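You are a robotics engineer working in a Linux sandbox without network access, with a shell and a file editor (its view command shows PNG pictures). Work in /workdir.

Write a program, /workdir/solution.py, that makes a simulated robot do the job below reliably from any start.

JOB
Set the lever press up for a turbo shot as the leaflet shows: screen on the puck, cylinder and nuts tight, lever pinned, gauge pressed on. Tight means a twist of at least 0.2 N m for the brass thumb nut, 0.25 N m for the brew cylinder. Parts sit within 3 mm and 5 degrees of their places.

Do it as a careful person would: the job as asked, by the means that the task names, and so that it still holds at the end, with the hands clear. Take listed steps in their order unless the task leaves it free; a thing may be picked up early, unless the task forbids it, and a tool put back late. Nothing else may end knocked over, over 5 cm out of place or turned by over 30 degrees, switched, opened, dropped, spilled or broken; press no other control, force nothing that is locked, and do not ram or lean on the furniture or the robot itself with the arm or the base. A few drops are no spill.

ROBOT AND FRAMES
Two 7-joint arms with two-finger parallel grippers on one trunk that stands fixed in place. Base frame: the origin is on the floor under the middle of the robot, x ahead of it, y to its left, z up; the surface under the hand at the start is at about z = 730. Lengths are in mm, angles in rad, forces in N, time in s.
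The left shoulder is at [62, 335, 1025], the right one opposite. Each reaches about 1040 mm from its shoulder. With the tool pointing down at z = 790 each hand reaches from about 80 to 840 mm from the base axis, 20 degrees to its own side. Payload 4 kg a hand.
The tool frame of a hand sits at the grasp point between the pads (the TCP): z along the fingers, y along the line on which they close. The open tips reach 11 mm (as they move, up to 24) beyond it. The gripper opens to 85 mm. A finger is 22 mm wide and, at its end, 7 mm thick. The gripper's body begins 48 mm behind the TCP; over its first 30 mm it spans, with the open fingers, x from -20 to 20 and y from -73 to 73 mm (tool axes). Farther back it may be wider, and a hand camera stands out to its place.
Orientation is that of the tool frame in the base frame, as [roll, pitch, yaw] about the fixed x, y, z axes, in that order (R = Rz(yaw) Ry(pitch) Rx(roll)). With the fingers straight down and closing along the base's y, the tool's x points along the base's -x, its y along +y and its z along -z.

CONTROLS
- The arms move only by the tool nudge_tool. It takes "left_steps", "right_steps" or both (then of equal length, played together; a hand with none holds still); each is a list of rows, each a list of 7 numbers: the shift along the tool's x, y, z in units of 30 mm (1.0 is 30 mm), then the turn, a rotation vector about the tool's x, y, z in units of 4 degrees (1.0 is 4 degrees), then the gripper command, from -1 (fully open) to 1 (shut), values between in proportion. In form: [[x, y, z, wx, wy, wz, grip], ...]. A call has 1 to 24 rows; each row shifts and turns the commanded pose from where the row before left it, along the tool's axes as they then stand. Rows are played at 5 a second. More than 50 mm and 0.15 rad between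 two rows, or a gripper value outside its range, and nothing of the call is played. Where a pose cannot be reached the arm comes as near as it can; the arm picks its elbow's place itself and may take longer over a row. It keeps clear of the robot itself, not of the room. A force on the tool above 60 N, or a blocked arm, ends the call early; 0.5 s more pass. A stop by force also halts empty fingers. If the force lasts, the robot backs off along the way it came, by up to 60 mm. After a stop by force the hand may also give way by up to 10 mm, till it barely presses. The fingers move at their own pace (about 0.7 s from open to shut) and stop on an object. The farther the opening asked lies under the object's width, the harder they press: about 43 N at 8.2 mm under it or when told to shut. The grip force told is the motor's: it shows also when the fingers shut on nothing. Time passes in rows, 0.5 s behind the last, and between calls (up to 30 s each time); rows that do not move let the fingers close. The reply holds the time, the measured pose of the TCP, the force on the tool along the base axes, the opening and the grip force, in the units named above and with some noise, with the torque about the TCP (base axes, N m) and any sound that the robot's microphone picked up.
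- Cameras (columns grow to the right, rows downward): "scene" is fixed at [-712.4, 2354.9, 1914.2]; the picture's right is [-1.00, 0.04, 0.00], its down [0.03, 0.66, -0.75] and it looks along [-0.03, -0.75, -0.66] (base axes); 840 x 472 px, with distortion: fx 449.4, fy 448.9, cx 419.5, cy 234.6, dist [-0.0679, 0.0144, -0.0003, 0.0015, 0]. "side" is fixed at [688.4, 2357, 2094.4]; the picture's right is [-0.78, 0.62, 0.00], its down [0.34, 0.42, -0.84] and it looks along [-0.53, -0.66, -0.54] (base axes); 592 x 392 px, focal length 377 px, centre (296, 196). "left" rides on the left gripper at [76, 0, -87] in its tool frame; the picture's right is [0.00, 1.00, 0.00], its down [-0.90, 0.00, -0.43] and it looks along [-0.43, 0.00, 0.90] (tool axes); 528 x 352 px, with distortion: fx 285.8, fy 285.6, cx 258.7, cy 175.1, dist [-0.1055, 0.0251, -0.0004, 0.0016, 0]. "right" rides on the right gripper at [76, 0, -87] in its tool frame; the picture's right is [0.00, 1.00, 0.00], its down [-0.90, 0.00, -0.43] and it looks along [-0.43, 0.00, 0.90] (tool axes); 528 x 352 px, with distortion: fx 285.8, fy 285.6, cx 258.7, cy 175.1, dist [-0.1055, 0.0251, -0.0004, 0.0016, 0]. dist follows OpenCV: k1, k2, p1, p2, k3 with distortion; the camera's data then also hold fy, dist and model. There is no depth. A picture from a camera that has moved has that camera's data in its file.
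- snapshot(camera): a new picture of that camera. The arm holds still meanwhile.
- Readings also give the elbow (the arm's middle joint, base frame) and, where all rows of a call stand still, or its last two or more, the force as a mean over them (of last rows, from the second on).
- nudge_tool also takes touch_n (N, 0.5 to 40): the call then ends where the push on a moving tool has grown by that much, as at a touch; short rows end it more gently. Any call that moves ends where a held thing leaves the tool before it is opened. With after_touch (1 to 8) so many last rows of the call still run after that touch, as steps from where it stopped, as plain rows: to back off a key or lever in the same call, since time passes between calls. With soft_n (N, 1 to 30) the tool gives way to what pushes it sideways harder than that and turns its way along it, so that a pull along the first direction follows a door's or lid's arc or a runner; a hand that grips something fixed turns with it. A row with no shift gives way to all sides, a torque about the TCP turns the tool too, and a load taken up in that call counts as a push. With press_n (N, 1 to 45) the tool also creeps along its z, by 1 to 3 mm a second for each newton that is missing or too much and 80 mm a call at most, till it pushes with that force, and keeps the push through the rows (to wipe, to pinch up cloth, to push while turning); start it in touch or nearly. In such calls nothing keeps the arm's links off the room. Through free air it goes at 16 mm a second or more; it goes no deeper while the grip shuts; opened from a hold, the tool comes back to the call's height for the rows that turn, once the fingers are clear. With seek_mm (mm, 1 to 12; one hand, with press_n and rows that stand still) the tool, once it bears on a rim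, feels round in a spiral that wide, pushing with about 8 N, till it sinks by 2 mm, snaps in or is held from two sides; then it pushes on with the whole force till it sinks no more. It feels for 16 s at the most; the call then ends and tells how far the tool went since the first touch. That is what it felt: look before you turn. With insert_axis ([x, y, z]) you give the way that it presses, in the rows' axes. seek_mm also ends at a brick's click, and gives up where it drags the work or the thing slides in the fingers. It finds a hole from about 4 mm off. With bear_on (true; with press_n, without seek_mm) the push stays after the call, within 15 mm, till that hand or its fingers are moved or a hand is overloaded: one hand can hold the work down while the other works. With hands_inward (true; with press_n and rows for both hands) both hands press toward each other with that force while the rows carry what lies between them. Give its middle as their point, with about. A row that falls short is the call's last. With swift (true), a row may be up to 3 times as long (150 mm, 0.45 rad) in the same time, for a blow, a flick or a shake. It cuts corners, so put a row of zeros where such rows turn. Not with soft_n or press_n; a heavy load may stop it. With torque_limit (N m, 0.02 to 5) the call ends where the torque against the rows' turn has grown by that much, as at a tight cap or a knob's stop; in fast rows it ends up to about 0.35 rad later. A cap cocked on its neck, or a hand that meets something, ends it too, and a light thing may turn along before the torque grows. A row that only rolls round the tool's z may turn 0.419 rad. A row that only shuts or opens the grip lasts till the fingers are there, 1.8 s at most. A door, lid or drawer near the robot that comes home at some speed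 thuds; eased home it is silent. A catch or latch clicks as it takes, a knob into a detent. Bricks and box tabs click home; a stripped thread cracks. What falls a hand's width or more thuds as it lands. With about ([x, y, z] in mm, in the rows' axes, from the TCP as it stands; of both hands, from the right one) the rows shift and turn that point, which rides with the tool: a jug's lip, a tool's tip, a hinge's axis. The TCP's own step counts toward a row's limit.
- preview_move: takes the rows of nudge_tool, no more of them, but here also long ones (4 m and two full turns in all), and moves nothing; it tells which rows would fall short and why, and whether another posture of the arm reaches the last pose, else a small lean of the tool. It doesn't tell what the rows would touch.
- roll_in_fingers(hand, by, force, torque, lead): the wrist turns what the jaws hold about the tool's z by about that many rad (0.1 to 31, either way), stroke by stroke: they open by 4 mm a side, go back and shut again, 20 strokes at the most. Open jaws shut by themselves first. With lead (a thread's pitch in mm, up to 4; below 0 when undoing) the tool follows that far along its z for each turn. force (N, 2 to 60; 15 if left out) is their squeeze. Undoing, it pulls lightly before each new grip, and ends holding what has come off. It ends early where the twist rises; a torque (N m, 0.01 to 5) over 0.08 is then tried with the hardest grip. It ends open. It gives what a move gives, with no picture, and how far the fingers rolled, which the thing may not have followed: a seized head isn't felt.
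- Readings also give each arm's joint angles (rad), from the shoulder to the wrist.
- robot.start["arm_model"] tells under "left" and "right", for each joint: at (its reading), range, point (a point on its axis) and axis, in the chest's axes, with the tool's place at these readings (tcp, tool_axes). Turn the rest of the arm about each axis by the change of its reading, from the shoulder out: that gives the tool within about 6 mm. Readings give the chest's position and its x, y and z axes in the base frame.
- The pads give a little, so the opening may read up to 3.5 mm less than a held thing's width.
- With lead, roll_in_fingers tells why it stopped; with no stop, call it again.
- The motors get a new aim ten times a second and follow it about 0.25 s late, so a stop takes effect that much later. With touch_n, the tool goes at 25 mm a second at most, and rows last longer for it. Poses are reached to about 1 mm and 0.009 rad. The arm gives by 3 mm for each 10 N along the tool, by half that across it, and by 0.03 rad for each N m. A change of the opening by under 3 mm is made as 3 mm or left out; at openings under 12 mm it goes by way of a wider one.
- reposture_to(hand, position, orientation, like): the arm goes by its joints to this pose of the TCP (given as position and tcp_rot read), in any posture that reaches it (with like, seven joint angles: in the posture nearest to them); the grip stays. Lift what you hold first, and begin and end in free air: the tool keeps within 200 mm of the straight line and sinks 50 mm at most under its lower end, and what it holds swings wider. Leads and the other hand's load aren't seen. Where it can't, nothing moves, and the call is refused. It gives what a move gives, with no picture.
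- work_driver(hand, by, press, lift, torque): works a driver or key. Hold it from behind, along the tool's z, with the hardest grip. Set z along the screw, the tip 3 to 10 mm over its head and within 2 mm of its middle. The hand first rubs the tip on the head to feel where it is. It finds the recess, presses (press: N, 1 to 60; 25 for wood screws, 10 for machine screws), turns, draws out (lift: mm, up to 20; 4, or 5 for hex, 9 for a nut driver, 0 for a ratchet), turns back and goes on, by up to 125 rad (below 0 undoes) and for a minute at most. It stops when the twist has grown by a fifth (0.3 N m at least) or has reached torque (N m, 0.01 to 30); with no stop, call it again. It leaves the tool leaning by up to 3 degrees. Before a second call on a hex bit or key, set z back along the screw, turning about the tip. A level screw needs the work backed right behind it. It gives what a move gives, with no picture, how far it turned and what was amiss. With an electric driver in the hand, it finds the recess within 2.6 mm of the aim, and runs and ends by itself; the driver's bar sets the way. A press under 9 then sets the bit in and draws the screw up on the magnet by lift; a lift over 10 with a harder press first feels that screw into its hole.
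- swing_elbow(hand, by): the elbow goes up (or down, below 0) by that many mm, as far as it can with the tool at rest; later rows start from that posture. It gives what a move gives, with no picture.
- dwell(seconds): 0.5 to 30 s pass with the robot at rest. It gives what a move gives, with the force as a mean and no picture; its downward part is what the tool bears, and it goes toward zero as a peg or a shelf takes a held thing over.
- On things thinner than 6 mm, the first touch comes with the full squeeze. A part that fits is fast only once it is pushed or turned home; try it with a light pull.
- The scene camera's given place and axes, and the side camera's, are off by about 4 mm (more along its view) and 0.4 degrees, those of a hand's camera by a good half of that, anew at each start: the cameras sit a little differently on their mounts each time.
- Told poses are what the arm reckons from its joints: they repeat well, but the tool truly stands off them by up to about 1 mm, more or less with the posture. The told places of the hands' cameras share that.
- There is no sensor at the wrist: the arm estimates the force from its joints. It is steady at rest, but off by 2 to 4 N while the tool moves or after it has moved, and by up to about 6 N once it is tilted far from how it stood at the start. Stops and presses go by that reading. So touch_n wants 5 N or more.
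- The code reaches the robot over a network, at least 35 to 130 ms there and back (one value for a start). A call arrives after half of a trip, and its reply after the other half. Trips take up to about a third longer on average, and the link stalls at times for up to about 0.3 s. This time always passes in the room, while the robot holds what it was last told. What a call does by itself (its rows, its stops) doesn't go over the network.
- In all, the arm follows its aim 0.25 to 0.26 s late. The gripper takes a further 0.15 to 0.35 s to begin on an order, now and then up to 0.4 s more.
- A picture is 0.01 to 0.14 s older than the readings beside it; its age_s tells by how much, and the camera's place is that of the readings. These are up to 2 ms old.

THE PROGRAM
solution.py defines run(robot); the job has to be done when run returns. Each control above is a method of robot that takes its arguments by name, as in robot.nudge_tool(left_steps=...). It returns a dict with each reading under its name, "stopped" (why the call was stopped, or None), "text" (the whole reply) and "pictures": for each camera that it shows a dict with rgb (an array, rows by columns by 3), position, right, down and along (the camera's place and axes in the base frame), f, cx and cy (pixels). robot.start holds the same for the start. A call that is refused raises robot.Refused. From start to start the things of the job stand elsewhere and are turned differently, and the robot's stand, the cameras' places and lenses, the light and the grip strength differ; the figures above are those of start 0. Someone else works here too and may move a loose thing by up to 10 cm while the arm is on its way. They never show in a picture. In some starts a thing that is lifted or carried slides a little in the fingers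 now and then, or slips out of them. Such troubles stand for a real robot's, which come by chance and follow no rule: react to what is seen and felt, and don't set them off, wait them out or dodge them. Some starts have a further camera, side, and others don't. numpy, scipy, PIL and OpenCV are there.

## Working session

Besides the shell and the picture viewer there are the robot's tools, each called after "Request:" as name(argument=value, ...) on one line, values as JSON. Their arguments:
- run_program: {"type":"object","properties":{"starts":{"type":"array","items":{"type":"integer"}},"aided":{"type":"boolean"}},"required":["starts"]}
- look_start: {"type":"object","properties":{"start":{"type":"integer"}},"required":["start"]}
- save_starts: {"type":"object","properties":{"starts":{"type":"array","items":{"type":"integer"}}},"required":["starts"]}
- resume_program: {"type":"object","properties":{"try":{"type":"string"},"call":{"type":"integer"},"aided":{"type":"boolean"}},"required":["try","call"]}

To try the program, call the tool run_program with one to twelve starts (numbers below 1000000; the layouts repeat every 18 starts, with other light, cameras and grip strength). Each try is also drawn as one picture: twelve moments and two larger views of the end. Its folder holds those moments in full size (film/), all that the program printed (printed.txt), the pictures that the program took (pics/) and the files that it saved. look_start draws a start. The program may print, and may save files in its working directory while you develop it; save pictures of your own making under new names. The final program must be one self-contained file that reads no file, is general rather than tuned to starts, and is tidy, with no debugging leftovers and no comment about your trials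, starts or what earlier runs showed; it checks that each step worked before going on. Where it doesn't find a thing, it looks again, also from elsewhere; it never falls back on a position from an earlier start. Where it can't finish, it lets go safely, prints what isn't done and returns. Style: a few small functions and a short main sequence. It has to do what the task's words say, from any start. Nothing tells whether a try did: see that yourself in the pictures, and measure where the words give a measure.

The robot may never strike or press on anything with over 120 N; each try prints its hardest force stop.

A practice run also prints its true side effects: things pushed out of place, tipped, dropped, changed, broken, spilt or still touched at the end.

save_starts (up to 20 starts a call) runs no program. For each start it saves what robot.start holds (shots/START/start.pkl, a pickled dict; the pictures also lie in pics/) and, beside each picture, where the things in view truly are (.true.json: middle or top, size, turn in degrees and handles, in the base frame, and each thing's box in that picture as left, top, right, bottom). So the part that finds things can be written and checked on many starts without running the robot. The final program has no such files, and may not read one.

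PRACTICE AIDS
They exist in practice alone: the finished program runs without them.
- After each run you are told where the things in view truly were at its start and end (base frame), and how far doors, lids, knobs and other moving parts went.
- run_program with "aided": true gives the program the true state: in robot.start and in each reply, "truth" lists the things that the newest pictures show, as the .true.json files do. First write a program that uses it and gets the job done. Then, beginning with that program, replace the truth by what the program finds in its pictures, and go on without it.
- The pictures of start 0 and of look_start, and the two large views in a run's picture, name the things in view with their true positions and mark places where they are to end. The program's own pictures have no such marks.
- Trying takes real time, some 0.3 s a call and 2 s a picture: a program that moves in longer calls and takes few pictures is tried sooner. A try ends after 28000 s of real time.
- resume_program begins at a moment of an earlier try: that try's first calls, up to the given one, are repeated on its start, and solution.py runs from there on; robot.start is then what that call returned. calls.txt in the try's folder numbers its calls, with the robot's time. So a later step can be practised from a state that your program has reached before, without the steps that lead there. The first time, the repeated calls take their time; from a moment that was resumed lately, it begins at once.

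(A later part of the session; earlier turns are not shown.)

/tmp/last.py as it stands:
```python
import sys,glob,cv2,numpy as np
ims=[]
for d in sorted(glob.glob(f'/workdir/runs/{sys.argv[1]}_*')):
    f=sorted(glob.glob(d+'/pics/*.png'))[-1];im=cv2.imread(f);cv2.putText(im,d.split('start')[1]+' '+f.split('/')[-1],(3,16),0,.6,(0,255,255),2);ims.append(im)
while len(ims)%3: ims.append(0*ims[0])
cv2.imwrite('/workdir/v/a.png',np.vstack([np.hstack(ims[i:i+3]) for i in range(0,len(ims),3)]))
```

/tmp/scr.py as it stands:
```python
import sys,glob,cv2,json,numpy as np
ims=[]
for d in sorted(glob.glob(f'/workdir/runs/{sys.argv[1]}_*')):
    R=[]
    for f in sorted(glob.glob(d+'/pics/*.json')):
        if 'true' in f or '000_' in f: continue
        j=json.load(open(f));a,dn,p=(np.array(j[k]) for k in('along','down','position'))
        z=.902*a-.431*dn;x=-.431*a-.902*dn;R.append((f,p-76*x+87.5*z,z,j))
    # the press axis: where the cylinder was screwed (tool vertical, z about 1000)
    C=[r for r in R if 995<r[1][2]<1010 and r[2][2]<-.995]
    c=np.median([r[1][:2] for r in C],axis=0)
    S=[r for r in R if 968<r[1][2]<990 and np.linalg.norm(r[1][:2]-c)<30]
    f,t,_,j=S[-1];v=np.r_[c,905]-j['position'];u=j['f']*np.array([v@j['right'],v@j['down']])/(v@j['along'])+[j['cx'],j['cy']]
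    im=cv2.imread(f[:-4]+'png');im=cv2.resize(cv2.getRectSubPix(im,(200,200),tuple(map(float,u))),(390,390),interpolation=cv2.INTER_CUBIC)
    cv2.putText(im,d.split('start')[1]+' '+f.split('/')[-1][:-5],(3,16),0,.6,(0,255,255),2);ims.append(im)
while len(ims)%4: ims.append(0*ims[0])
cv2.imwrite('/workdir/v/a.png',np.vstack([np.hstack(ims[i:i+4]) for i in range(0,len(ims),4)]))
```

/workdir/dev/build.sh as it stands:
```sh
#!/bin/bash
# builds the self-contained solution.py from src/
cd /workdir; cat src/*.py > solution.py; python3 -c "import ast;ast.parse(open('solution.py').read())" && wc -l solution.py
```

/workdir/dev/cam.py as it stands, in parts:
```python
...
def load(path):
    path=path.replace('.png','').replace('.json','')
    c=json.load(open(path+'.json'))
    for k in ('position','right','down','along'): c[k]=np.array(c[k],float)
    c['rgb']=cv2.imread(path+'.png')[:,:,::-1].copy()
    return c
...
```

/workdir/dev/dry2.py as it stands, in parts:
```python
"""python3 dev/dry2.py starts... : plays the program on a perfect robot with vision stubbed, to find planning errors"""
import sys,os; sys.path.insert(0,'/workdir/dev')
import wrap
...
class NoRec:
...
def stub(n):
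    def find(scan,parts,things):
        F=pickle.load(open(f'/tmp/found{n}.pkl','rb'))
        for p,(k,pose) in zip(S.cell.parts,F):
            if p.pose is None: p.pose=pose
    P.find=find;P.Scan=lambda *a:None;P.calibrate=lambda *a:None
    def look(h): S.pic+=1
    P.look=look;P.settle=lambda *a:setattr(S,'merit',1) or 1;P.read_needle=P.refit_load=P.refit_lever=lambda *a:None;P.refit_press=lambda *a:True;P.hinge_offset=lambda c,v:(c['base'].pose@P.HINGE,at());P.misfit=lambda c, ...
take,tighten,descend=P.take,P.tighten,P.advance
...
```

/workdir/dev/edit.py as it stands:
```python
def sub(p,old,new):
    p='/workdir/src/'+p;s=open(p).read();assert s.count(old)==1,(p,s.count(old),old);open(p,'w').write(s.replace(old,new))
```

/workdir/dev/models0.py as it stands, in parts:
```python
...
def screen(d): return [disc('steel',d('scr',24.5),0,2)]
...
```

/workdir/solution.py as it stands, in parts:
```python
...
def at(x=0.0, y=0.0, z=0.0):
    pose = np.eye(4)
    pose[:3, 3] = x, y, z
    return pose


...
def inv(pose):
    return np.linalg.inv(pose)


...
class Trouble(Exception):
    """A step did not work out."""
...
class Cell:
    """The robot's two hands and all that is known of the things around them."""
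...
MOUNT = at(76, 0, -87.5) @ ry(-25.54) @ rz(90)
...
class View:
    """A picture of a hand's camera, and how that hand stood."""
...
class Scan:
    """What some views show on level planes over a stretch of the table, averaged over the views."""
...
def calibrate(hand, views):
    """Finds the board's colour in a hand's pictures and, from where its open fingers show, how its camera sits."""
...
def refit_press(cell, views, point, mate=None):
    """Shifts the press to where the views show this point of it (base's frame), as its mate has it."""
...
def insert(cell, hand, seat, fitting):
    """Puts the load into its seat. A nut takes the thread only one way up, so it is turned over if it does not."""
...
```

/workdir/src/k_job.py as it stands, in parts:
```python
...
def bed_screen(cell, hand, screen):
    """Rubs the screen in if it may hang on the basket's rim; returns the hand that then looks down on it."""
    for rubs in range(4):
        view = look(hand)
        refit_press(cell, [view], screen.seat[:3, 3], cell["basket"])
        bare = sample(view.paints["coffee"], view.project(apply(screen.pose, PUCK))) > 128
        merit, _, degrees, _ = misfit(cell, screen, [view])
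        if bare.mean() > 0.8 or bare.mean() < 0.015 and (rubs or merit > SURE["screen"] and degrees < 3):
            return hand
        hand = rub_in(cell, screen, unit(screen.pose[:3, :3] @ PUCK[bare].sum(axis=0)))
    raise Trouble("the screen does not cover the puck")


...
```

```bash
cd /workdir && cp dev/cand_053.py solution.py; cat runs/057_start207/printed.txt
```

```text
  1  733    STOP in row 3 (right hand): the force on the tool passed its limit at 60 N (the readings are from after the
  1  733 push 8 {'seek_mm': 4} moved [ -1.9  -1.1 -13.8]
  1  733 at [551.2  62.7 930.6]
  4  736 press True m=0.53 d= [-0.4  0.1  0. ] -0.3 basket e=(0.1 -0.6 -0.2) t0/0 cpu 0.5
  4  736 misfit screen 1.2mm 0.4deg m=0.37 [-1.1  0.3  0.3] seat e=(1.1 -5.6 -4.0) t0/10
  4  736 TRUE [(552, 63, 909, 10)] [(553, 58, 898, 0)] [(500, 56, 886, 0)]
  4  736 rub [ 0.18 -0.98  0.  ]
  9  745 push 6 {} moved [ 0.   0.  -0.1]
 10  750 push 6 {} moved [ 2.8 -7.2 -5.5]
 13  754 press True m=0.49 d= [ 0.8 -0.1  0. ] 0.1 basket e=(-0.1 0.2 -0.2) t0/0 cpu 0.5
 13  754 misfit screen 0.8mm 1.1deg m=0.68 [ 0.3 -0.8  0. ] seat e=(-1.1 0.2 0.0) t0/0
 14  754 press True m=0.58 d= [-1.2  0.3  0. ] -0.0 base e=(-0.8 0.2 -0.5) y-0.2 t0/0 cpu 0.5
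 14  754 misfit screen 1.8mm 1.3deg m=0.68 [ 1.6 -0.7 -0.2] seat e=(-2.3 0.5 0.0) t0/0
 14  754 TRUE [(555, 57, 905, 0)] [(554, 57, 898, 0)] [(500, 55, 886, 0)]
 14  754 TRUE [(555, 57, 905, 0)] [(554, 57, 898, 0)] [(500, 55, 886, 0)]
 14  754 rub [ 0. -1.  0.]
 19  764 push 6 {} moved [ 0.1  0.6 -2. ]
 20  769 push 6 {} moved [ 1.6 -6.6  0.2]
 23  773 press True m=0.50 d= [ 1.5 -0.2  0. ] -0.0 basket e=(0.2 0.3 -0.2) t0/0 cpu 0.5
 23  773 misfit screen 0.8mm 0.8deg m=0.65 [ 0.4 -0.7  0.1] seat e=(-0.8 0.3 0.0) t0/0
 24  773 press True m=0.58 d= [-1.3  0.3  0. ] -0.0 base e=(-0.6 0.3 -0.5) y-0.2 t0/0 cpu 0.5
 24  773 misfit screen 1.9mm 0.7deg m=0.64 [ 1.7 -0.9 -0. ] seat e=(-2.1 0.5 0.0) t0/0
 24  773 TRUE [(555, 57, 905, 0)] [(554, 57, 898, 0)] [(500, 55, 886, 0)]
 24  773 ===== 0 install screen pics 5 cpu 9
 26  782 view True el 60
 27  782 press True m=0.50 d= [ 1.1 -0.3  0. ] 0.2 basket e=(-0.0 0.3 -0.2) t0/0 cpu 0.6
 27  782 misfit screen 0.4mm 1.0deg m=0.67 [-0.4  0.1  0.1] seat e=(-1.0 0.3 0.0) t0/0
 28  782 press True m=0.62 d= [-1.6  0.7  0. ] -0.0 base e=(-1.1 0.6 -0.5) y-0.0 t0/0 cpu 0.5
 28  782 misfit screen 1.6mm 4.2deg m=0.51 [-0.3  1.   1.2] seat e=(-2.6 0.9 0.0) t0/0
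 30  787 press True m=0.61 d= [-0.2 -0.1  0. ] -0.2 base e=(-1.3 0.6 -0.5) y-0.2 t0/0 cpu 1.0
 30  787 Off 2 0 screen 2.1mm 1.7deg m=0.71 [ 1.9 -0.8  0.1] seat e=(-2.8 0.8 0.0) t0/0
 30  787 TRUE [(555, 57, 905, 0)] [(554, 57, 898, 0)] [(500, 55, 886, 0)]
 30  787 ===== 1 recover pics 8 cpu 11
```

```bash
cd /workdir && python3 - <<'E'
import sys; sys.path.insert(0,'/workdir/dev')
from edit import sub
sub('k_job.py','''        refit_press(cell, [view], screen.seat[:3, 3], cell["basket"])
''','''        if not refit_press(cell, [view], screen.seat[:3, 3], cell["basket"]):
            raise Trouble("the basket cannot be seen")
''')
E
bash dev/build.sh; cp solution.py dev/cand_058.py
cat > /tmp/mem.py <<'E'
import sys,glob,json,resource,time
exec(open('/workdir/solution.py').read())
import pickle
class R: start=pickle.load(open('/workdir/shots/71/start.pkl','rb'))
rss=lambda:resource.getrusage(0).ru_maxrss//1024
cell=Cell(R);print('base',rss())
V=[]
for f in sorted(glob.glob('/workdir/runs/053_start202/pics/*.json'))[4:16]:
    j=json.load(open(f));j['rgb']=cv2.imread(f[:-4]+'png')[:,:,::-1].copy();C=at(*j['position']);C[:3,:3]=np.array([j['right'],j['down'],j['along']]).T
    v=View(cell.hands['right' in f],j);v.tool=C@inv(MOUNT);V.append(v)
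for h in cell.hands: calibrate(h,V)
print('cal',rss());find(Scan(V,(150,-660),(900,660)),cell.parts,cell.parts);print('find',rss(),time.process_time(),[p.kind for p in cell.parts if p.pose is None])
E
timeout 400 python3 /tmp/mem.py & (sed -i 's/P.fit=lambda \*a:None/P.fit=lambda *a:None;P.bed_screen=lambda c,h,s:h/' dev/dry2.py; ulimit -v 3000000; STOP=1 timeout 200 python3 dev/dry2.py 0 13 16 | grep -v "^ *[0-9]* *[0-9]* \(plan\|set down\|hinge\|improvise\)"); wait; free -m
```

```text
2105 solution.py
#### start 0
   way 1.6s 54 rows [550. -63. 805.] [ 253.  149. 1058.]
   way 2.1s 32 rows [ 420. -560.  910.] [382. 208. 998.]
calls 432 t 770 pics 79 way cpu 13
#### start 13
   way 2.5s 37 rows [324. 246. 810.] [ 420. -560. 1080.]
calls 446 t 798 pics 83 way cpu 13
#### start 16
   way 2.9s 41 rows [ 548.  102. 1005.] [540.  72. 989.]
calls 448 t 804 pics 83 way cpu 13
base 91
cal 190
find 330 73.786367023 []
               total        used        free      shared  buff/cache   available
Mem:            3984         364        3498          13         364        3620
Swap:              0           0           0
```

Request:
run_program(starts=[208,209,210,211,212,213,214,215,216])

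```text
start 208: the program ran to its end; ended at 1105 s after 510 calls; force stops 1, the hardest at 60 N; side effects: none; picture: runs/058_start208/film.png
truly, at the start (base frame, mm): press base middle [506.0, 60.0, 822.0], turned 17.0 degrees; slim scale middle [362.0, 219.0, 747.0], turned -89.0 degrees; shot glass middle [316.0, 299.0, 771.0], turned -144.0 degrees; walnut pillar middle [559.0, 412.0, 795.0], turned -89.0 degrees; walnut pillar middle [560.0, 350.0, 795.0], turned -89.0 degrees; red press bridge middle [471.0, 316.0, 805.0], turned -89.0 degrees; press portafilter middle [390.0, -140.0, 762.0], turned -89.0 degrees; tamped basket middle [333.0, -232.0, 752.0], turned 148.0 degrees; small puck screen middle [350.0, -328.0, 753.0], turned -89.0 degrees; press piston middle [478.0, -337.0, 783.0], turned 130.0 degrees; press lever middle [575.0, -177.0, 759.0], turned -89.0 degrees; hinge pin middle [323.0, 86.0, 748.0], turned -16.0 degrees; brass thumb nut middle [559.0, 453.0, 747.0], turned -15.0 degrees; brass thumb nut middle [567.0, 220.0, 747.0], turned -89.0 degrees; brew cylinder middle [502.0, -245.0, 768.0], turned 134.0 degrees; pressure gauge middle [612.0, -328.0, 751.0], turned 135.0 degrees
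truly, at the end (base frame, mm): press base middle [506.0, 60.0, 822.0], turned 17.0 degrees; slim scale middle [506.0, 57.0, 771.0], turned 17.0 degrees; shot glass middle [503.0, 68.0, 810.0], turned -172.0 degrees; walnut pillar middle [599.0, 97.0, 819.0], turned -132.0 degrees; walnut pillar middle [408.0, 37.0, 819.0], turned -177.0 degrees; red press bridge middle [503.0, 68.0, 931.0], turned 17.0 degrees; press portafilter middle [518.0, 16.0, 886.0], turned 16.0 degrees; small puck screen middle [502.0, 68.0, 905.0], turned -41.0 degrees; press piston middle [503.0, 68.0, 956.0], turned 177.0 degrees; press lever middle [547.0, 81.0, 979.0], turned 16.0 degrees; brass thumb nut middle [599.0, 97.0, 893.0], turned -71.0 degrees; brew cylinder middle [503.0, 68.0, 929.0], turned 156.0 degrees; pressure gauge middle [503.0, 68.0, 1002.0], turned 17.0 degrees; red towel middle [395.0, 650.0, 749.0], its own corners [[416.0, 672.0, 731.0], [459.0, 550.0, 732.0], [418.0, 543.0, 731.0], [295.0, 710.0, 731.0]], 32% lying open; cream tray middle [660.0, 670.0, 745.0], turned 0.0 degrees
Trouble: the nut is not as it was thought to lie.
Trouble: the screen is not as it was thought to lie.

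start 209: the program ran to its end; ended at 1149 s after 501 calls; force stops 0; side effects: none; picture: runs/058_start209/film.png
truly, at the start (base frame, mm): press base middle [462.0, 5.0, 822.0], turned -90.0 degrees; slim scale middle [365.0, 190.0, 747.0], turned -90.0 degrees; shot glass middle [344.0, 384.0, 771.0], turned 66.0 degrees; walnut pillar middle [565.0, 380.0, 795.0], turned -90.0 degrees; walnut pillar middle [565.0, 318.0, 795.0], turned -90.0 degrees; red press bridge middle [475.0, 285.0, 805.0], turned -90.0 degrees; press portafilter middle [388.0, -170.0, 762.0], turned -90.0 degrees; tamped basket middle [316.0, -270.0, 752.0], turned 19.0 degrees; small puck screen middle [345.0, -357.0, 753.0], turned -90.0 degrees; press piston middle [482.0, -409.0, 783.0], turned 76.0 degrees; press lever middle [572.0, -209.0, 759.0], turned -90.0 degrees; hinge pin middle [600.0, 42.0, 748.0], turned -132.0 degrees; brass thumb nut middle [617.0, 401.0, 744.0], turned 38.0 degrees; brass thumb nut middle [340.0, 97.0, 747.0], turned -113.0 degrees; brew cylinder middle [497.0, -271.0, 768.0], turned -134.0 degrees; pressure gauge middle [595.0, -361.0, 751.0], turned 89.0 degrees
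truly, at the end (base frame, mm): press base middle [462.0, 6.0, 822.0], turned -90.0 degrees; slim scale middle [457.0, 7.0, 771.0], turned -90.0 degrees; shot glass middle [471.0, 6.0, 810.0], turned 7.0 degrees; walnut pillar middle [469.0, -94.0, 819.0], turned -136.0 degrees; walnut pillar middle [470.0, 105.0, 819.0], turned -75.0 degrees; red press bridge middle [469.0, 6.0, 931.0], turned -90.0 degrees; press portafilter middle [416.0, 7.0, 886.0], turned -91.0 degrees; press piston middle [470.0, 6.0, 956.0], turned 135.0 degrees; press lever middle [468.0, -39.0, 979.0], turned -91.0 degrees; hinge pin middle [465.0, 60.0, 981.0], turned -91.0 degrees; brass thumb nut middle [470.0, -94.0, 893.0], turned -177.0 degrees; brass thumb nut middle [470.0, 106.0, 893.0], turned -127.0 degrees; brew cylinder middle [469.0, 6.0, 929.0], turned -113.0 degrees; pressure gauge middle [470.0, 6.0, 1002.0], turned -92.0 degrees; red towel middle [395.0, 600.0, 749.0], its own corners [[416.0, 623.0, 731.0], [459.0, 500.0, 732.0], [418.0, 493.0, 731.0], [295.0, 660.0, 731.0]], 32% lying open; cream tray middle [660.0, 620.0, 745.0], turned 0.0 degrees

start 210: the program ran to its end; ended at 1086 s after 496 calls; force stops 0; side effects: none; picture: runs/058_start210/film.png
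truly, at the start (base frame, mm): press base middle [453.0, 29.0, 822.0], turned -92.0 degrees; slim scale middle [363.0, 217.0, 747.0], turned -92.0 degrees; shot glass middle [302.0, 378.0, 771.0], turned 78.0 degrees; walnut pillar middle [570.0, 400.0, 795.0], turned -92.0 degrees; walnut pillar middle [567.0, 338.0, 795.0], turned -92.0 degrees; red press bridge middle [476.0, 308.0, 805.0], turned -92.0 degrees; press portafilter middle [372.0, -144.0, 762.0], turned -92.0 degrees; tamped basket middle [287.0, -245.0, 752.0], turned -152.0 degrees; small puck screen middle [322.0, -329.0, 753.0], turned -92.0 degrees; press piston middle [403.0, -364.0, 783.0], turned -66.0 degrees; press lever middle [555.0, -190.0, 759.0], turned -92.0 degrees; hinge pin middle [562.0, 0.0, 748.0], turned 6.0 degrees; brass thumb nut middle [347.0, 285.0, 747.0], turned 169.0 degrees; brass thumb nut middle [613.0, 83.0, 743.0], turned 161.0 degrees; brew cylinder middle [426.0, -243.0, 768.0], turned -92.0 degrees; pressure gauge middle [501.0, -359.0, 751.0], turned 0.0 degrees
truly, at the end (base frame, mm): press base middle [453.0, 28.0, 822.0], turned -92.0 degrees; slim scale middle [449.0, 29.0, 771.0], turned -91.0 degrees; shot glass middle [459.0, 29.0, 810.0], turned 30.0 degrees; walnut pillar middle [456.0, -72.0, 819.0], turned -155.0 degrees; walnut pillar middle [464.0, 127.0, 819.0], turned -170.0 degrees; red press bridge middle [460.0, 27.0, 931.0], turned -92.0 degrees; press portafilter middle [407.0, 29.0, 886.0], turned -93.0 degrees; tamped basket middle [460.0, 27.0, 898.0], turned -139.0 degrees; press piston middle [461.0, 27.0, 956.0], turned -23.0 degrees; press lever middle [458.0, -18.0, 979.0], turned -93.0 degrees; hinge pin middle [458.0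, 82.0, 981.0], turned -93.0 degrees; brass thumb nut middle [457.0, -72.0, 893.0], turned 122.0 degrees; brass thumb nut middle [464.0, 128.0, 893.0], turned -148.0 degrees; brew cylinder middle [461.0, 27.0, 929.0], turned -72.0 degrees; pressure gauge middle [461.0, 27.0, 1002.0], turned -92.0 degrees; red towel middle [395.0, 650.0, 749.0], its own corners [[416.0, 672.0, 731.0], [459.0, 550.0, 732.0], [418.0, 543.0, 731.0], [295.0, 710.0, 731.0]], 32% lying open

start 211: the program ran to its end; ended at 1361 s after 568 calls; force stops 1, the hardest at 78 N; side effects: none; picture: runs/058_start211/film.png
truly, at the start (base frame, mm): press base middle [412.0, 105.0, 822.0], turned -90.0 degrees; slim scale middle [315.0, 290.0, 747.0], turned -90.0 degrees; shot glass middle [283.0, 405.0, 771.0], turned 134.0 degrees; walnut pillar middle [515.0, 480.0, 795.0], turned -90.0 degrees; walnut pillar middle [515.0, 418.0, 795.0], turned -90.0 degrees; red press bridge middle [425.0, 385.0, 805.0], turned -90.0 degrees; press portafilter middle [338.0, -70.0, 762.0], turned -90.0 degrees; tamped basket middle [295.0, -165.0, 752.0], turned -90.0 degrees; small puck screen middle [295.0, -257.0, 753.0], turned -90.0 degrees; press piston middle [427.0, -288.0, 783.0], turned -140.0 degrees; press lever middle [576.0, -53.0, 751.0], turned -178.0 degrees; hinge pin middle [295.0, 193.0, 748.0], turned -85.0 degrees; brass thumb nut middle [347.0, 506.0, 747.0], turned 165.0 degrees; brass thumb nut middle [225.0, 249.0, 742.0], turned -78.0 degrees; brew cylinder middle [458.0, -167.0, 768.0], turned 9.0 degrees; pressure gauge middle [557.0, -178.0, 751.0], turned 139.0 degrees
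truly, at the end (base frame, mm): press base middle [413.0, 108.0, 822.0], turned -90.0 degrees; slim scale middle [408.0, 108.0, 771.0], turned -91.0 degrees; shot glass middle [421.0, 102.0, 810.0], turned 73.0 degrees; walnut pillar middle [420.0, 8.0, 819.0], turned -150.0 degrees; walnut pillar middle [421.0, 208.0, 819.0], turned 62.0 degrees; red press bridge middle [421.0, 108.0, 931.0], turned -90.0 degrees; press portafilter middle [366.0, 109.0, 886.0], turned -90.0 degrees; tamped basket middle [420.0, 108.0, 898.0], turned -63.0 degrees; press piston middle [420.0, 109.0, 956.0], turned -93.0 degrees; press lever middle [420.0, 63.0, 979.0], turned -91.0 degrees; hinge pin middle [416.0, 162.0, 981.0], turned -91.0 degrees; brass thumb nut middle [421.0, 8.0, 893.0], turned 90.0 degrees; brass thumb nut middle [421.0, 208.0, 893.0], turned 147.0 degrees; brew cylinder middle [420.0, 108.0, 929.0], turned 29.0 degrees; pressure gauge middle [420.0, 109.0, 1002.0], turned -90.0 degrees; red towel middle [345.0, 700.0, 749.0], its own corners [[366.0, 722.0, 731.0], [409.0, 600.0, 732.0], [368.0, 593.0, 731.0], [245.0, 760.0, 731.0]], 32% lying open
Trouble: the pillar does not go into its seat.
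Trouble: the piston slipped out of the fingers.
Trouble: the left hand did not arrive (stopped in row 13 (left hand): the force on the tool passed its limit at 78 N (the readings are from after the stop); the commanded pose is now the measured one).

start 212: the program ran to its end; ended at 1177 s after 524 calls; force stops 0; side effects: none; picture: runs/058_start212/film.png
truly, at the start (base frame, mm): press base middle [520.0, -91.0, 822.0], turned -91.0 degrees; slim scale middle [395.0, 0.0, 747.0], turned -160.0 degrees; shot glass middle [443.0, 206.0, 771.0], turned -57.0 degrees; walnut pillar middle [632.0, 281.0, 795.0], turned -91.0 degrees; walnut pillar middle [631.0, 219.0, 795.0], turned -91.0 degrees; red press bridge middle [540.0, 188.0, 805.0], turned -91.0 degrees; press portafilter middle [442.0, -265.0, 762.0], turned -91.0 degrees; tamped basket middle [369.0, -355.0, 752.0], turned -79.0 degrees; small puck screen middle [395.0, -451.0, 753.0], turned -91.0 degrees; press piston middle [497.0, -504.0, 783.0], turned 143.0 degrees; press lever middle [695.0, -373.0, 747.0], turned 176.0 degrees; hinge pin middle [698.0, -143.0, 738.0], turned -176.0 degrees; brass thumb nut middle [557.0, 336.0, 743.0], turned 143.0 degrees; brass thumb nut middle [630.0, 42.0, 747.0], turned -30.0 degrees; brew cylinder middle [497.0, -363.0, 768.0], turned -91.0 degrees; pressure gauge middle [596.0, -493.0, 751.0], turned -174.0 degrees
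truly, at the end (base frame, mm): press base middle [520.0, -91.0, 822.0], turned -91.0 degrees; slim scale middle [515.0, -90.0, 771.0], turned -92.0 degrees; shot glass middle [529.0, -90.0, 810.0], turned -87.0 degrees; walnut pillar middle [525.0, -191.0, 819.0], turned -147.0 degrees; walnut pillar middle [531.0, 9.0, 819.0], turned -78.0 degrees; red press bridge middle [528.0, -91.0, 931.0], turned -92.0 degrees; press portafilter middle [474.0, -90.0, 886.0], turned -92.0 degrees; press piston middle [527.0, -92.0, 956.0], turned -164.0 degrees; press lever middle [527.0, -136.0, 979.0], turned -92.0 degrees; hinge pin middle [525.0, -37.0, 981.0], turned 88.0 degrees; brass thumb nut middle [526.0, -191.0, 893.0], turned 73.0 degrees; brass thumb nut middle [531.0, 9.0, 893.0], turned -69.0 degrees; brew cylinder middle [527.0, -92.0, 929.0], turned -57.0 degrees; pressure gauge middle [527.0, -92.0, 1002.0], turned -91.0 degrees; red towel middle [445.0, 500.0, 749.0], its own corners [[466.0, 523.0, 731.0], [509.0, 400.0, 732.0], [468.0, 393.0, 731.0], [345.0, 560.0, 731.0]], 32% lying open
Trouble: the fingers missed the nut.

start 213: the program ran to its end; ended at 1089 s after 488 calls; force stops 0; side effects: none; picture: runs/058_start213/film.png
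truly, at the start (base frame, mm): press base middle [459.0, -35.0, 822.0], turned 94.0 degrees; slim scale middle [365.0, 140.0, 747.0], turned -90.0 degrees; shot glass middle [349.0, 299.0, 771.0], turned -9.0 degrees; walnut pillar middle [565.0, 330.0, 795.0], turned -90.0 degrees; walnut pillar middle [565.0, 268.0, 795.0], turned -90.0 degrees; red press bridge middle [475.0, 235.0, 805.0], turned -90.0 degrees; press portafilter middle [388.0, -220.0, 762.0], turned -90.0 degrees; tamped basket middle [345.0, -315.0, 752.0], turned -90.0 degrees; small puck screen middle [345.0, -407.0, 753.0], turned -90.0 degrees; press piston middle [485.0, -452.0, 783.0], turned -141.0 degrees; press lever middle [572.0, -259.0, 759.0], turned -90.0 degrees; hinge pin middle [344.0, 63.0, 748.0], turned 92.0 degrees; brass thumb nut middle [608.0, 297.0, 747.0], turned -67.0 degrees; brass thumb nut middle [596.0, -46.0, 747.0], turned -170.0 degrees; brew cylinder middle [445.0, -317.0, 768.0], turned -90.0 degrees; pressure gauge middle [569.0, -451.0, 751.0], turned 73.0 degrees
truly, at the end (base frame, mm): press base middle [459.0, -36.0, 822.0], turned 94.0 degrees; slim scale middle [464.0, -36.0, 771.0], turned 94.0 degrees; shot glass middle [450.0, -37.0, 810.0], turned -50.0 degrees; walnut pillar middle [445.0, 63.0, 819.0], turned -131.0 degrees; walnut pillar middle [459.0, -136.0, 819.0], turned -161.0 degrees; red press bridge middle [452.0, -37.0, 931.0], turned 94.0 degrees; press portafilter middle [505.0, -33.0, 886.0], turned 95.0 degrees; tamped basket middle [451.0, -37.0, 898.0], turned -40.0 degrees; press piston middle [451.0, -37.0, 956.0], turned -92.0 degrees; press lever middle [449.0, 9.0, 979.0], turned 94.0 degrees; hinge pin middle [461.0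, -90.0, 981.0], turned 94.0 degrees; brass thumb nut middle [444.0, 63.0, 893.0], turned -120.0 degrees; brass thumb nut middle [459.0, -136.0, 893.0], turned 148.0 degrees; brew cylinder middle [451.0, -37.0, 929.0], turned -47.0 degrees; pressure gauge middle [451.0, -37.0, 1002.0], turned 94.0 degrees; red towel middle [395.0, 550.0, 749.0], its own corners [[416.0, 573.0, 731.0], [459.0, 450.0, 732.0], [418.0, 443.0, 731.0], [295.0, 610.0, 731.0]], 32% lying open

start 214: the program ran to its end; ended at 1393 s after 603 calls; force stops 0; side effects: none; picture: runs/058_start214/film.png
truly, at the start (base frame, mm): press base middle [600.0, 2.0, 822.0], turned -91.0 degrees; slim scale middle [447.0, 107.0, 747.0], turned 17.0 degrees; shot glass middle [450.0, 293.0, 771.0], turned 179.0 degrees; walnut pillar middle [708.0, 376.0, 795.0], turned -91.0 degrees; walnut pillar middle [707.0, 314.0, 795.0], turned -91.0 degrees; red press bridge middle [617.0, 282.0, 805.0], turned -91.0 degrees; press portafilter middle [524.0, -172.0, 762.0], turned -91.0 degrees; tamped basket middle [480.0, -266.0, 752.0], turned -91.0 degrees; small puck screen middle [479.0, -358.0, 753.0], turned -91.0 degrees; press piston middle [570.0, -411.0, 783.0], turned 99.0 degrees; press lever middle [733.0, -235.0, 751.0], turned 156.0 degrees; hinge pin middle [433.0, -64.0, 748.0], turned 47.0 degrees; brass thumb nut middle [510.0, 401.0, 747.0], turned -176.0 degrees; brass thumb nut middle [500.0, -28.0, 747.0], turned 10.0 degrees; brew cylinder middle [580.0, -270.0, 768.0], turned -91.0 degrees; pressure gauge middle [665.0, -326.0, 751.0], turned 27.0 degrees
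truly, at the end (base frame, mm): press base middle [601.0, 2.0, 822.0], turned -91.0 degrees; slim scale middle [598.0, 3.0, 771.0], turned -91.0 degrees; shot glass middle [609.0, 2.0, 810.0], turned 149.0 degrees; walnut pillar middle [607.0, -97.0, 819.0], turned -121.0 degrees; walnut pillar middle [611.0, 102.0, 819.0], turned -62.0 degrees; red press bridge middle [609.0, 2.0, 931.0], turned -91.0 degrees; press portafilter middle [555.0, 2.0, 886.0], turned -91.0 degrees; tamped basket middle [609.0, 1.0, 898.0], turned -65.0 degrees; small puck screen middle [609.0, 1.0, 905.0], turned -47.0 degrees; press piston middle [609.0, 2.0, 956.0], turned 157.0 degrees; press lever middle [606.0, -43.0, 979.0], turned -92.0 degrees; hinge pin middle [605.0, 56.0, 981.0], turned 88.0 degrees; brass thumb nut middle [608.0, -98.0, 893.0], turned -136.0 degrees; brass thumb nut middle [611.0, 102.0, 893.0], turned 82.0 degrees; brew cylinder middle [609.0, 1.0, 929.0], turned -55.0 degrees; pressure gauge middle [609.0, 2.0, 1002.0], turned -92.0 degrees
Trouble: the screen is not as it was thought to lie.
Trouble: the lever is not as it was thought to lie.
NoWay: the right hand has no room at its goal.
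NoWay: the right hand has no room at its goal.
NoWay: the right hand has no room at its goal.
NoWay: the right hand has no room at its goal.
NoWay: the right hand has no room at its goal.
NoWay: the right hand has no room at its goal.
NoWay: the right hand has no room at its goal.

start 215: the program ran to its end; ended at 1176 s after 526 calls; force stops 0; side effects: none; picture: runs/058_start215/film.png
truly, at the start (base frame, mm): press base middle [413.0, -92.0, 822.0], turned -91.0 degrees; slim scale middle [276.0, -29.0, 747.0], turned -30.0 degrees; shot glass middle [335.0, 234.0, 771.0], turned -43.0 degrees; walnut pillar middle [524.0, 281.0, 795.0], turned -91.0 degrees; walnut pillar middle [523.0, 219.0, 795.0], turned -91.0 degrees; red press bridge middle [432.0, 188.0, 805.0], turned -91.0 degrees; press portafilter middle [335.0, -265.0, 762.0], turned -91.0 degrees; tamped basket middle [290.0, -359.0, 752.0], turned -91.0 degrees; small puck screen middle [288.0, -451.0, 753.0], turned -91.0 degrees; press piston middle [388.0, -459.0, 783.0], turned -91.0 degrees; press lever middle [518.0, -308.0, 759.0], turned -91.0 degrees; hinge pin middle [226.0, 126.0, 738.0], turned -179.0 degrees; brass thumb nut middle [338.0, 114.0, 747.0], turned -30.0 degrees; brass thumb nut middle [557.0, -7.0, 747.0], turned -170.0 degrees; brew cylinder middle [390.0, -363.0, 768.0], turned -91.0 degrees; pressure gauge middle [324.0, -522.0, 742.0], turned -157.0 degrees
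truly, at the end (base frame, mm): press base middle [412.0, -92.0, 822.0], turned -91.0 degrees; slim scale middle [408.0, -91.0, 771.0], turned -91.0 degrees; shot glass middle [419.0, -92.0, 810.0], turned -74.0 degrees; walnut pillar middle [418.0, -191.0, 819.0], turned -153.0 degrees; walnut pillar middle [422.0, 8.0, 819.0], turned -104.0 degrees; red press bridge middle [419.0, -91.0, 931.0], turned -91.0 degrees; press portafilter middle [364.0, -91.0, 886.0], turned -92.0 degrees; press piston middle [419.0, -91.0, 956.0], turned -48.0 degrees; press lever middle [417.0, -136.0, 979.0], turned -92.0 degrees; hinge pin middle [416.0, -37.0, 981.0], turned -92.0 degrees; brass thumb nut middle [422.0, 8.0, 893.0], turned -48.0 degrees; brass thumb nut middle [418.0, -192.0, 893.0], turned 135.0 degrees; brew cylinder middle [418.0, -92.0, 929.0], turned -52.0 degrees; red towel middle [345.0, 500.0, 749.0], its own corners [[366.0, 522.0, 731.0], [409.0, 400.0, 732.0], [368.0, 393.0, 731.0], [245.0, 560.0, 731.0]], 32% lying open; cream tray middle [610.0, 520.0, 745.0], turned 0.0 degrees
Trouble: the pin slipped out of the fingers.

start 216: the program ran to its end; ended at 1044 s after 461 calls; force stops 0; side effects: none; picture: runs/058_start216/film.png
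truly, at the start (base frame, mm): press base middle [319.0, 152.0, 822.0], turned 176.0 degrees; slim scale middle [290.0, 287.0, 747.0], turned -90.0 degrees; shot glass middle [235.0, 443.0, 771.0], turned 159.0 degrees; walnut pillar middle [491.0, 476.0, 795.0], turned -90.0 degrees; walnut pillar middle [491.0, 414.0, 795.0], turned -90.0 degrees; red press bridge middle [401.0, 381.0, 805.0], turned -90.0 degrees; press portafilter middle [358.0, -57.0, 762.0], turned 70.0 degrees; tamped basket middle [266.0, -167.0, 752.0], turned -90.0 degrees; small puck screen middle [265.0, -259.0, 753.0], turned -90.0 degrees; press piston middle [502.0, -292.0, 783.0], turned 133.0 degrees; press lever middle [548.0, -64.0, 748.0], turned 119.0 degrees; hinge pin middle [260.0, 43.0, 751.0], turned -90.0 degrees; brass thumb nut middle [518.0, 367.0, 747.0], turned 72.0 degrees; brass thumb nut middle [525.0, 158.0, 747.0], turned -66.0 degrees; brew cylinder middle [366.0, -170.0, 768.0], turned -90.0 degrees; pressure gauge middle [505.0, -211.0, 751.0], turned -115.0 degrees
truly, at the end (base frame, mm): press base middle [319.0, 152.0, 822.0], turned 175.0 degrees; slim scale middle [319.0, 156.0, 771.0], turned 174.0 degrees; shot glass middle [318.0, 144.0, 810.0], turned 94.0 degrees; walnut pillar middle [219.0, 153.0, 819.0], turned -155.0 degrees; walnut pillar middle [417.0, 136.0, 819.0], turned -170.0 degrees; red press bridge middle [318.0, 145.0, 931.0], turned 175.0 degrees; press portafilter middle [323.0, 199.0, 886.0], turned 174.0 degrees; tamped basket middle [318.0, 145.0, 898.0], turned -68.0 degrees; small puck screen middle [317.0, 146.0, 905.0], turned -51.0 degrees; press piston middle [318.0, 145.0, 956.0], turned -172.0 degrees; press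 lever middle [274.0, 150.0, 979.0], turned 175.0 degrees; hinge pin middle [373.0, 146.0, 981.0], turned 175.0 degrees; brass thumb nut middle [219.0, 152.0, 893.0], turned 7.0 degrees; brass thumb nut middle [418.0, 136.0, 893.0], turned -103.0 degrees; brew cylinder middle [318.0, 145.0, 929.0], turned -73.0 degrees; pressure gauge middle [318.0, 145.0, 1002.0], turned 175.0 degrees
```

```bash
cd /workdir; ls -ld --time-style=full-iso runs/058* | awk '{print $7,$9}'; python3 /tmp/last.py 058; cp v/a.png v/last.png; python3 /tmp/scr.py 058; cp v/a.png v/scr.png
```

```text
12:19:09.805184721 runs/058_start208
12:23:57.613196860 runs/058_start209
12:21:16.921190082 runs/058_start210
12:26:25.977203118 runs/058_start211
12:22:15.117192537 runs/058_start212
12:21:51.789191553 runs/058_start213
12:28:26.373208196 runs/058_start214
12:22:21.237192795 runs/058_start215
12:20:22.533187788 runs/058_start216
```

View /workdir/v/last.png

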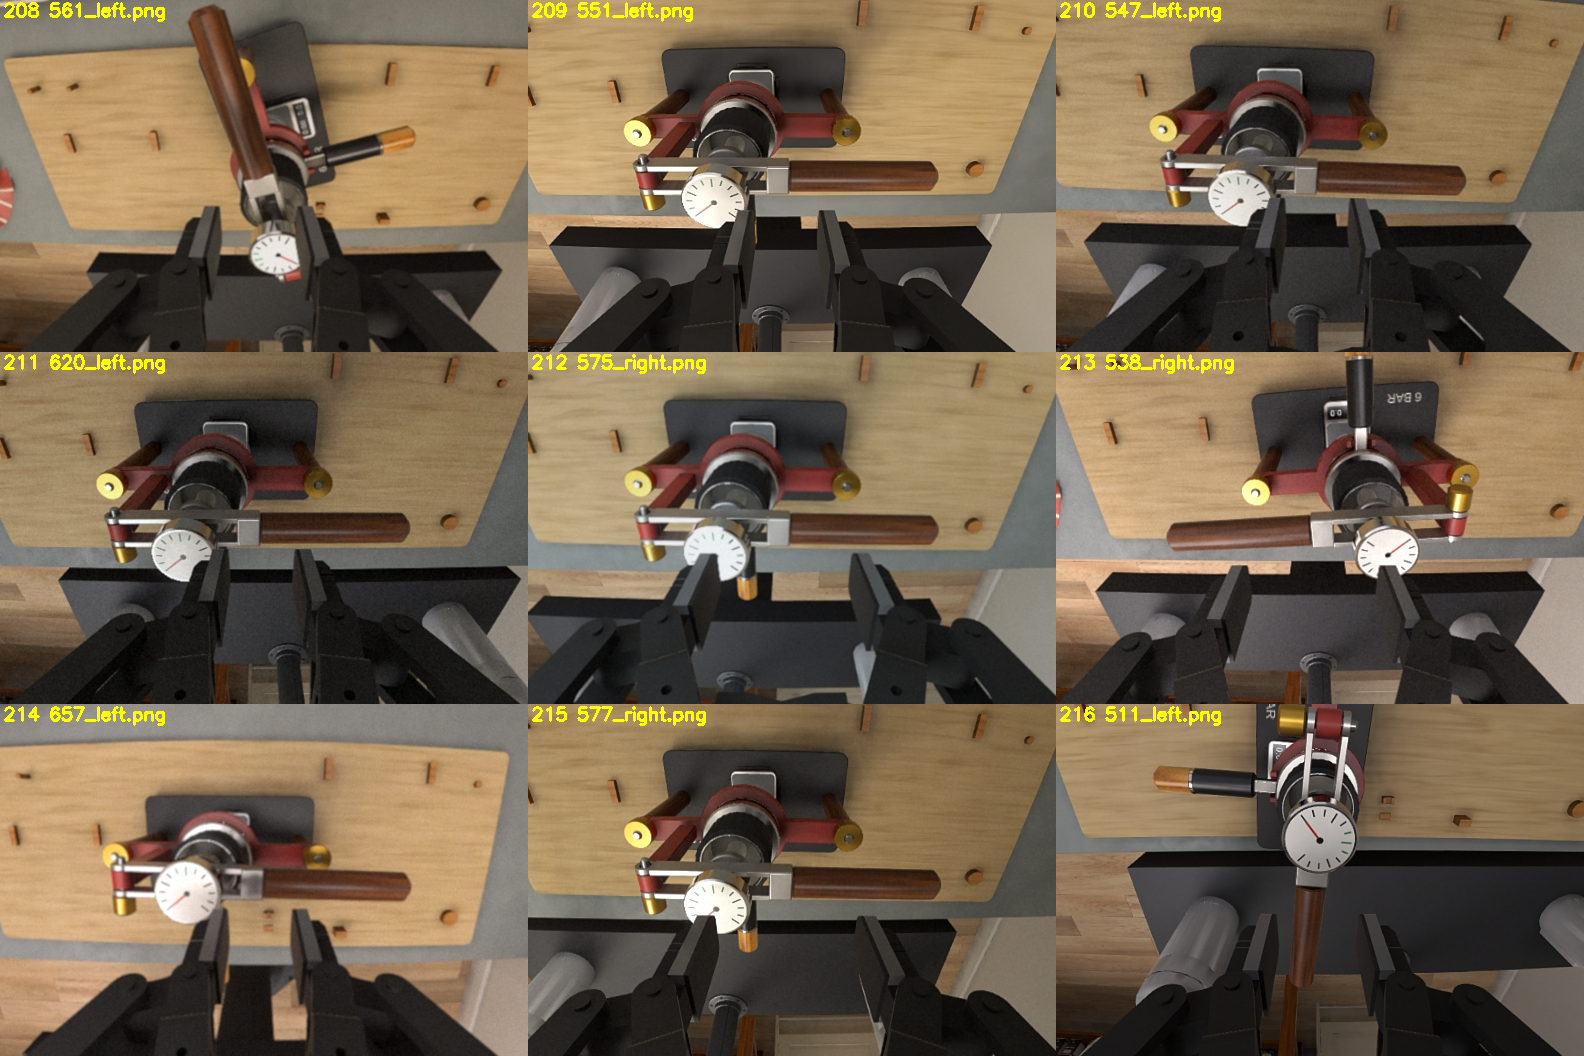

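View /workdir/v/scr.png

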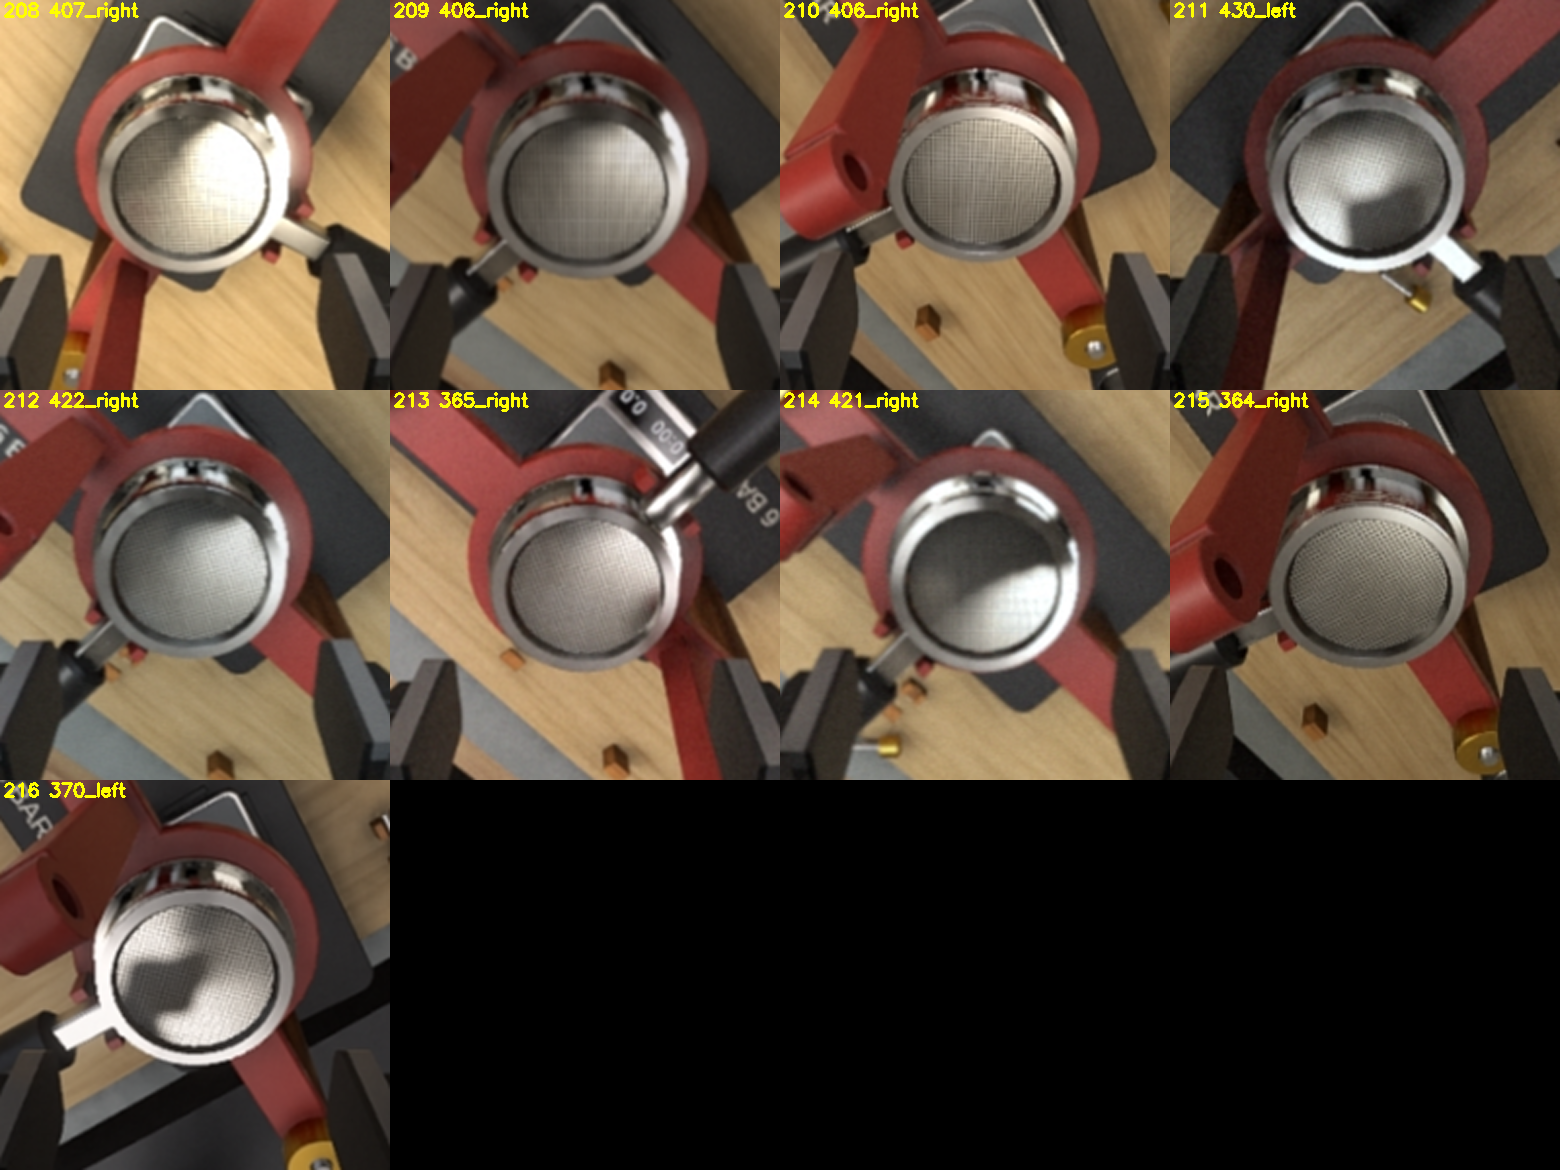

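```bash
cd /workdir; cmp solution.py dev/cand_058.py && echo same; ls runs | tail -12; cat runs/058_start211/printed.txt; df -h . | tail -1; wc -l solution.py; ls src
```

```text
same
055_start207
056_start207
057_start207
058_start208
058_start209
058_start210
058_start211
058_start212
058_start213
058_start214
058_start215
058_start216
Trouble: the pillar does not go into its seat.
Trouble: the piston slipped out of the fingers.
Trouble: the left hand did not arrive (stopped in row 13 (left hand): the force on the tool passed its limit at 78 N (the readings are from after the stop); the commanded pose is now the measured one).
/dev/vda        252G  8.8G   73G  11% /
2105 solution.py
__pycache__
a_base.py
b_solid.py
c_parts.py
d_hand.py
e_cell.py
f_grasps.py
g_view.py
h_search.py
i_look.py
j_moves.py
k_job.py
```

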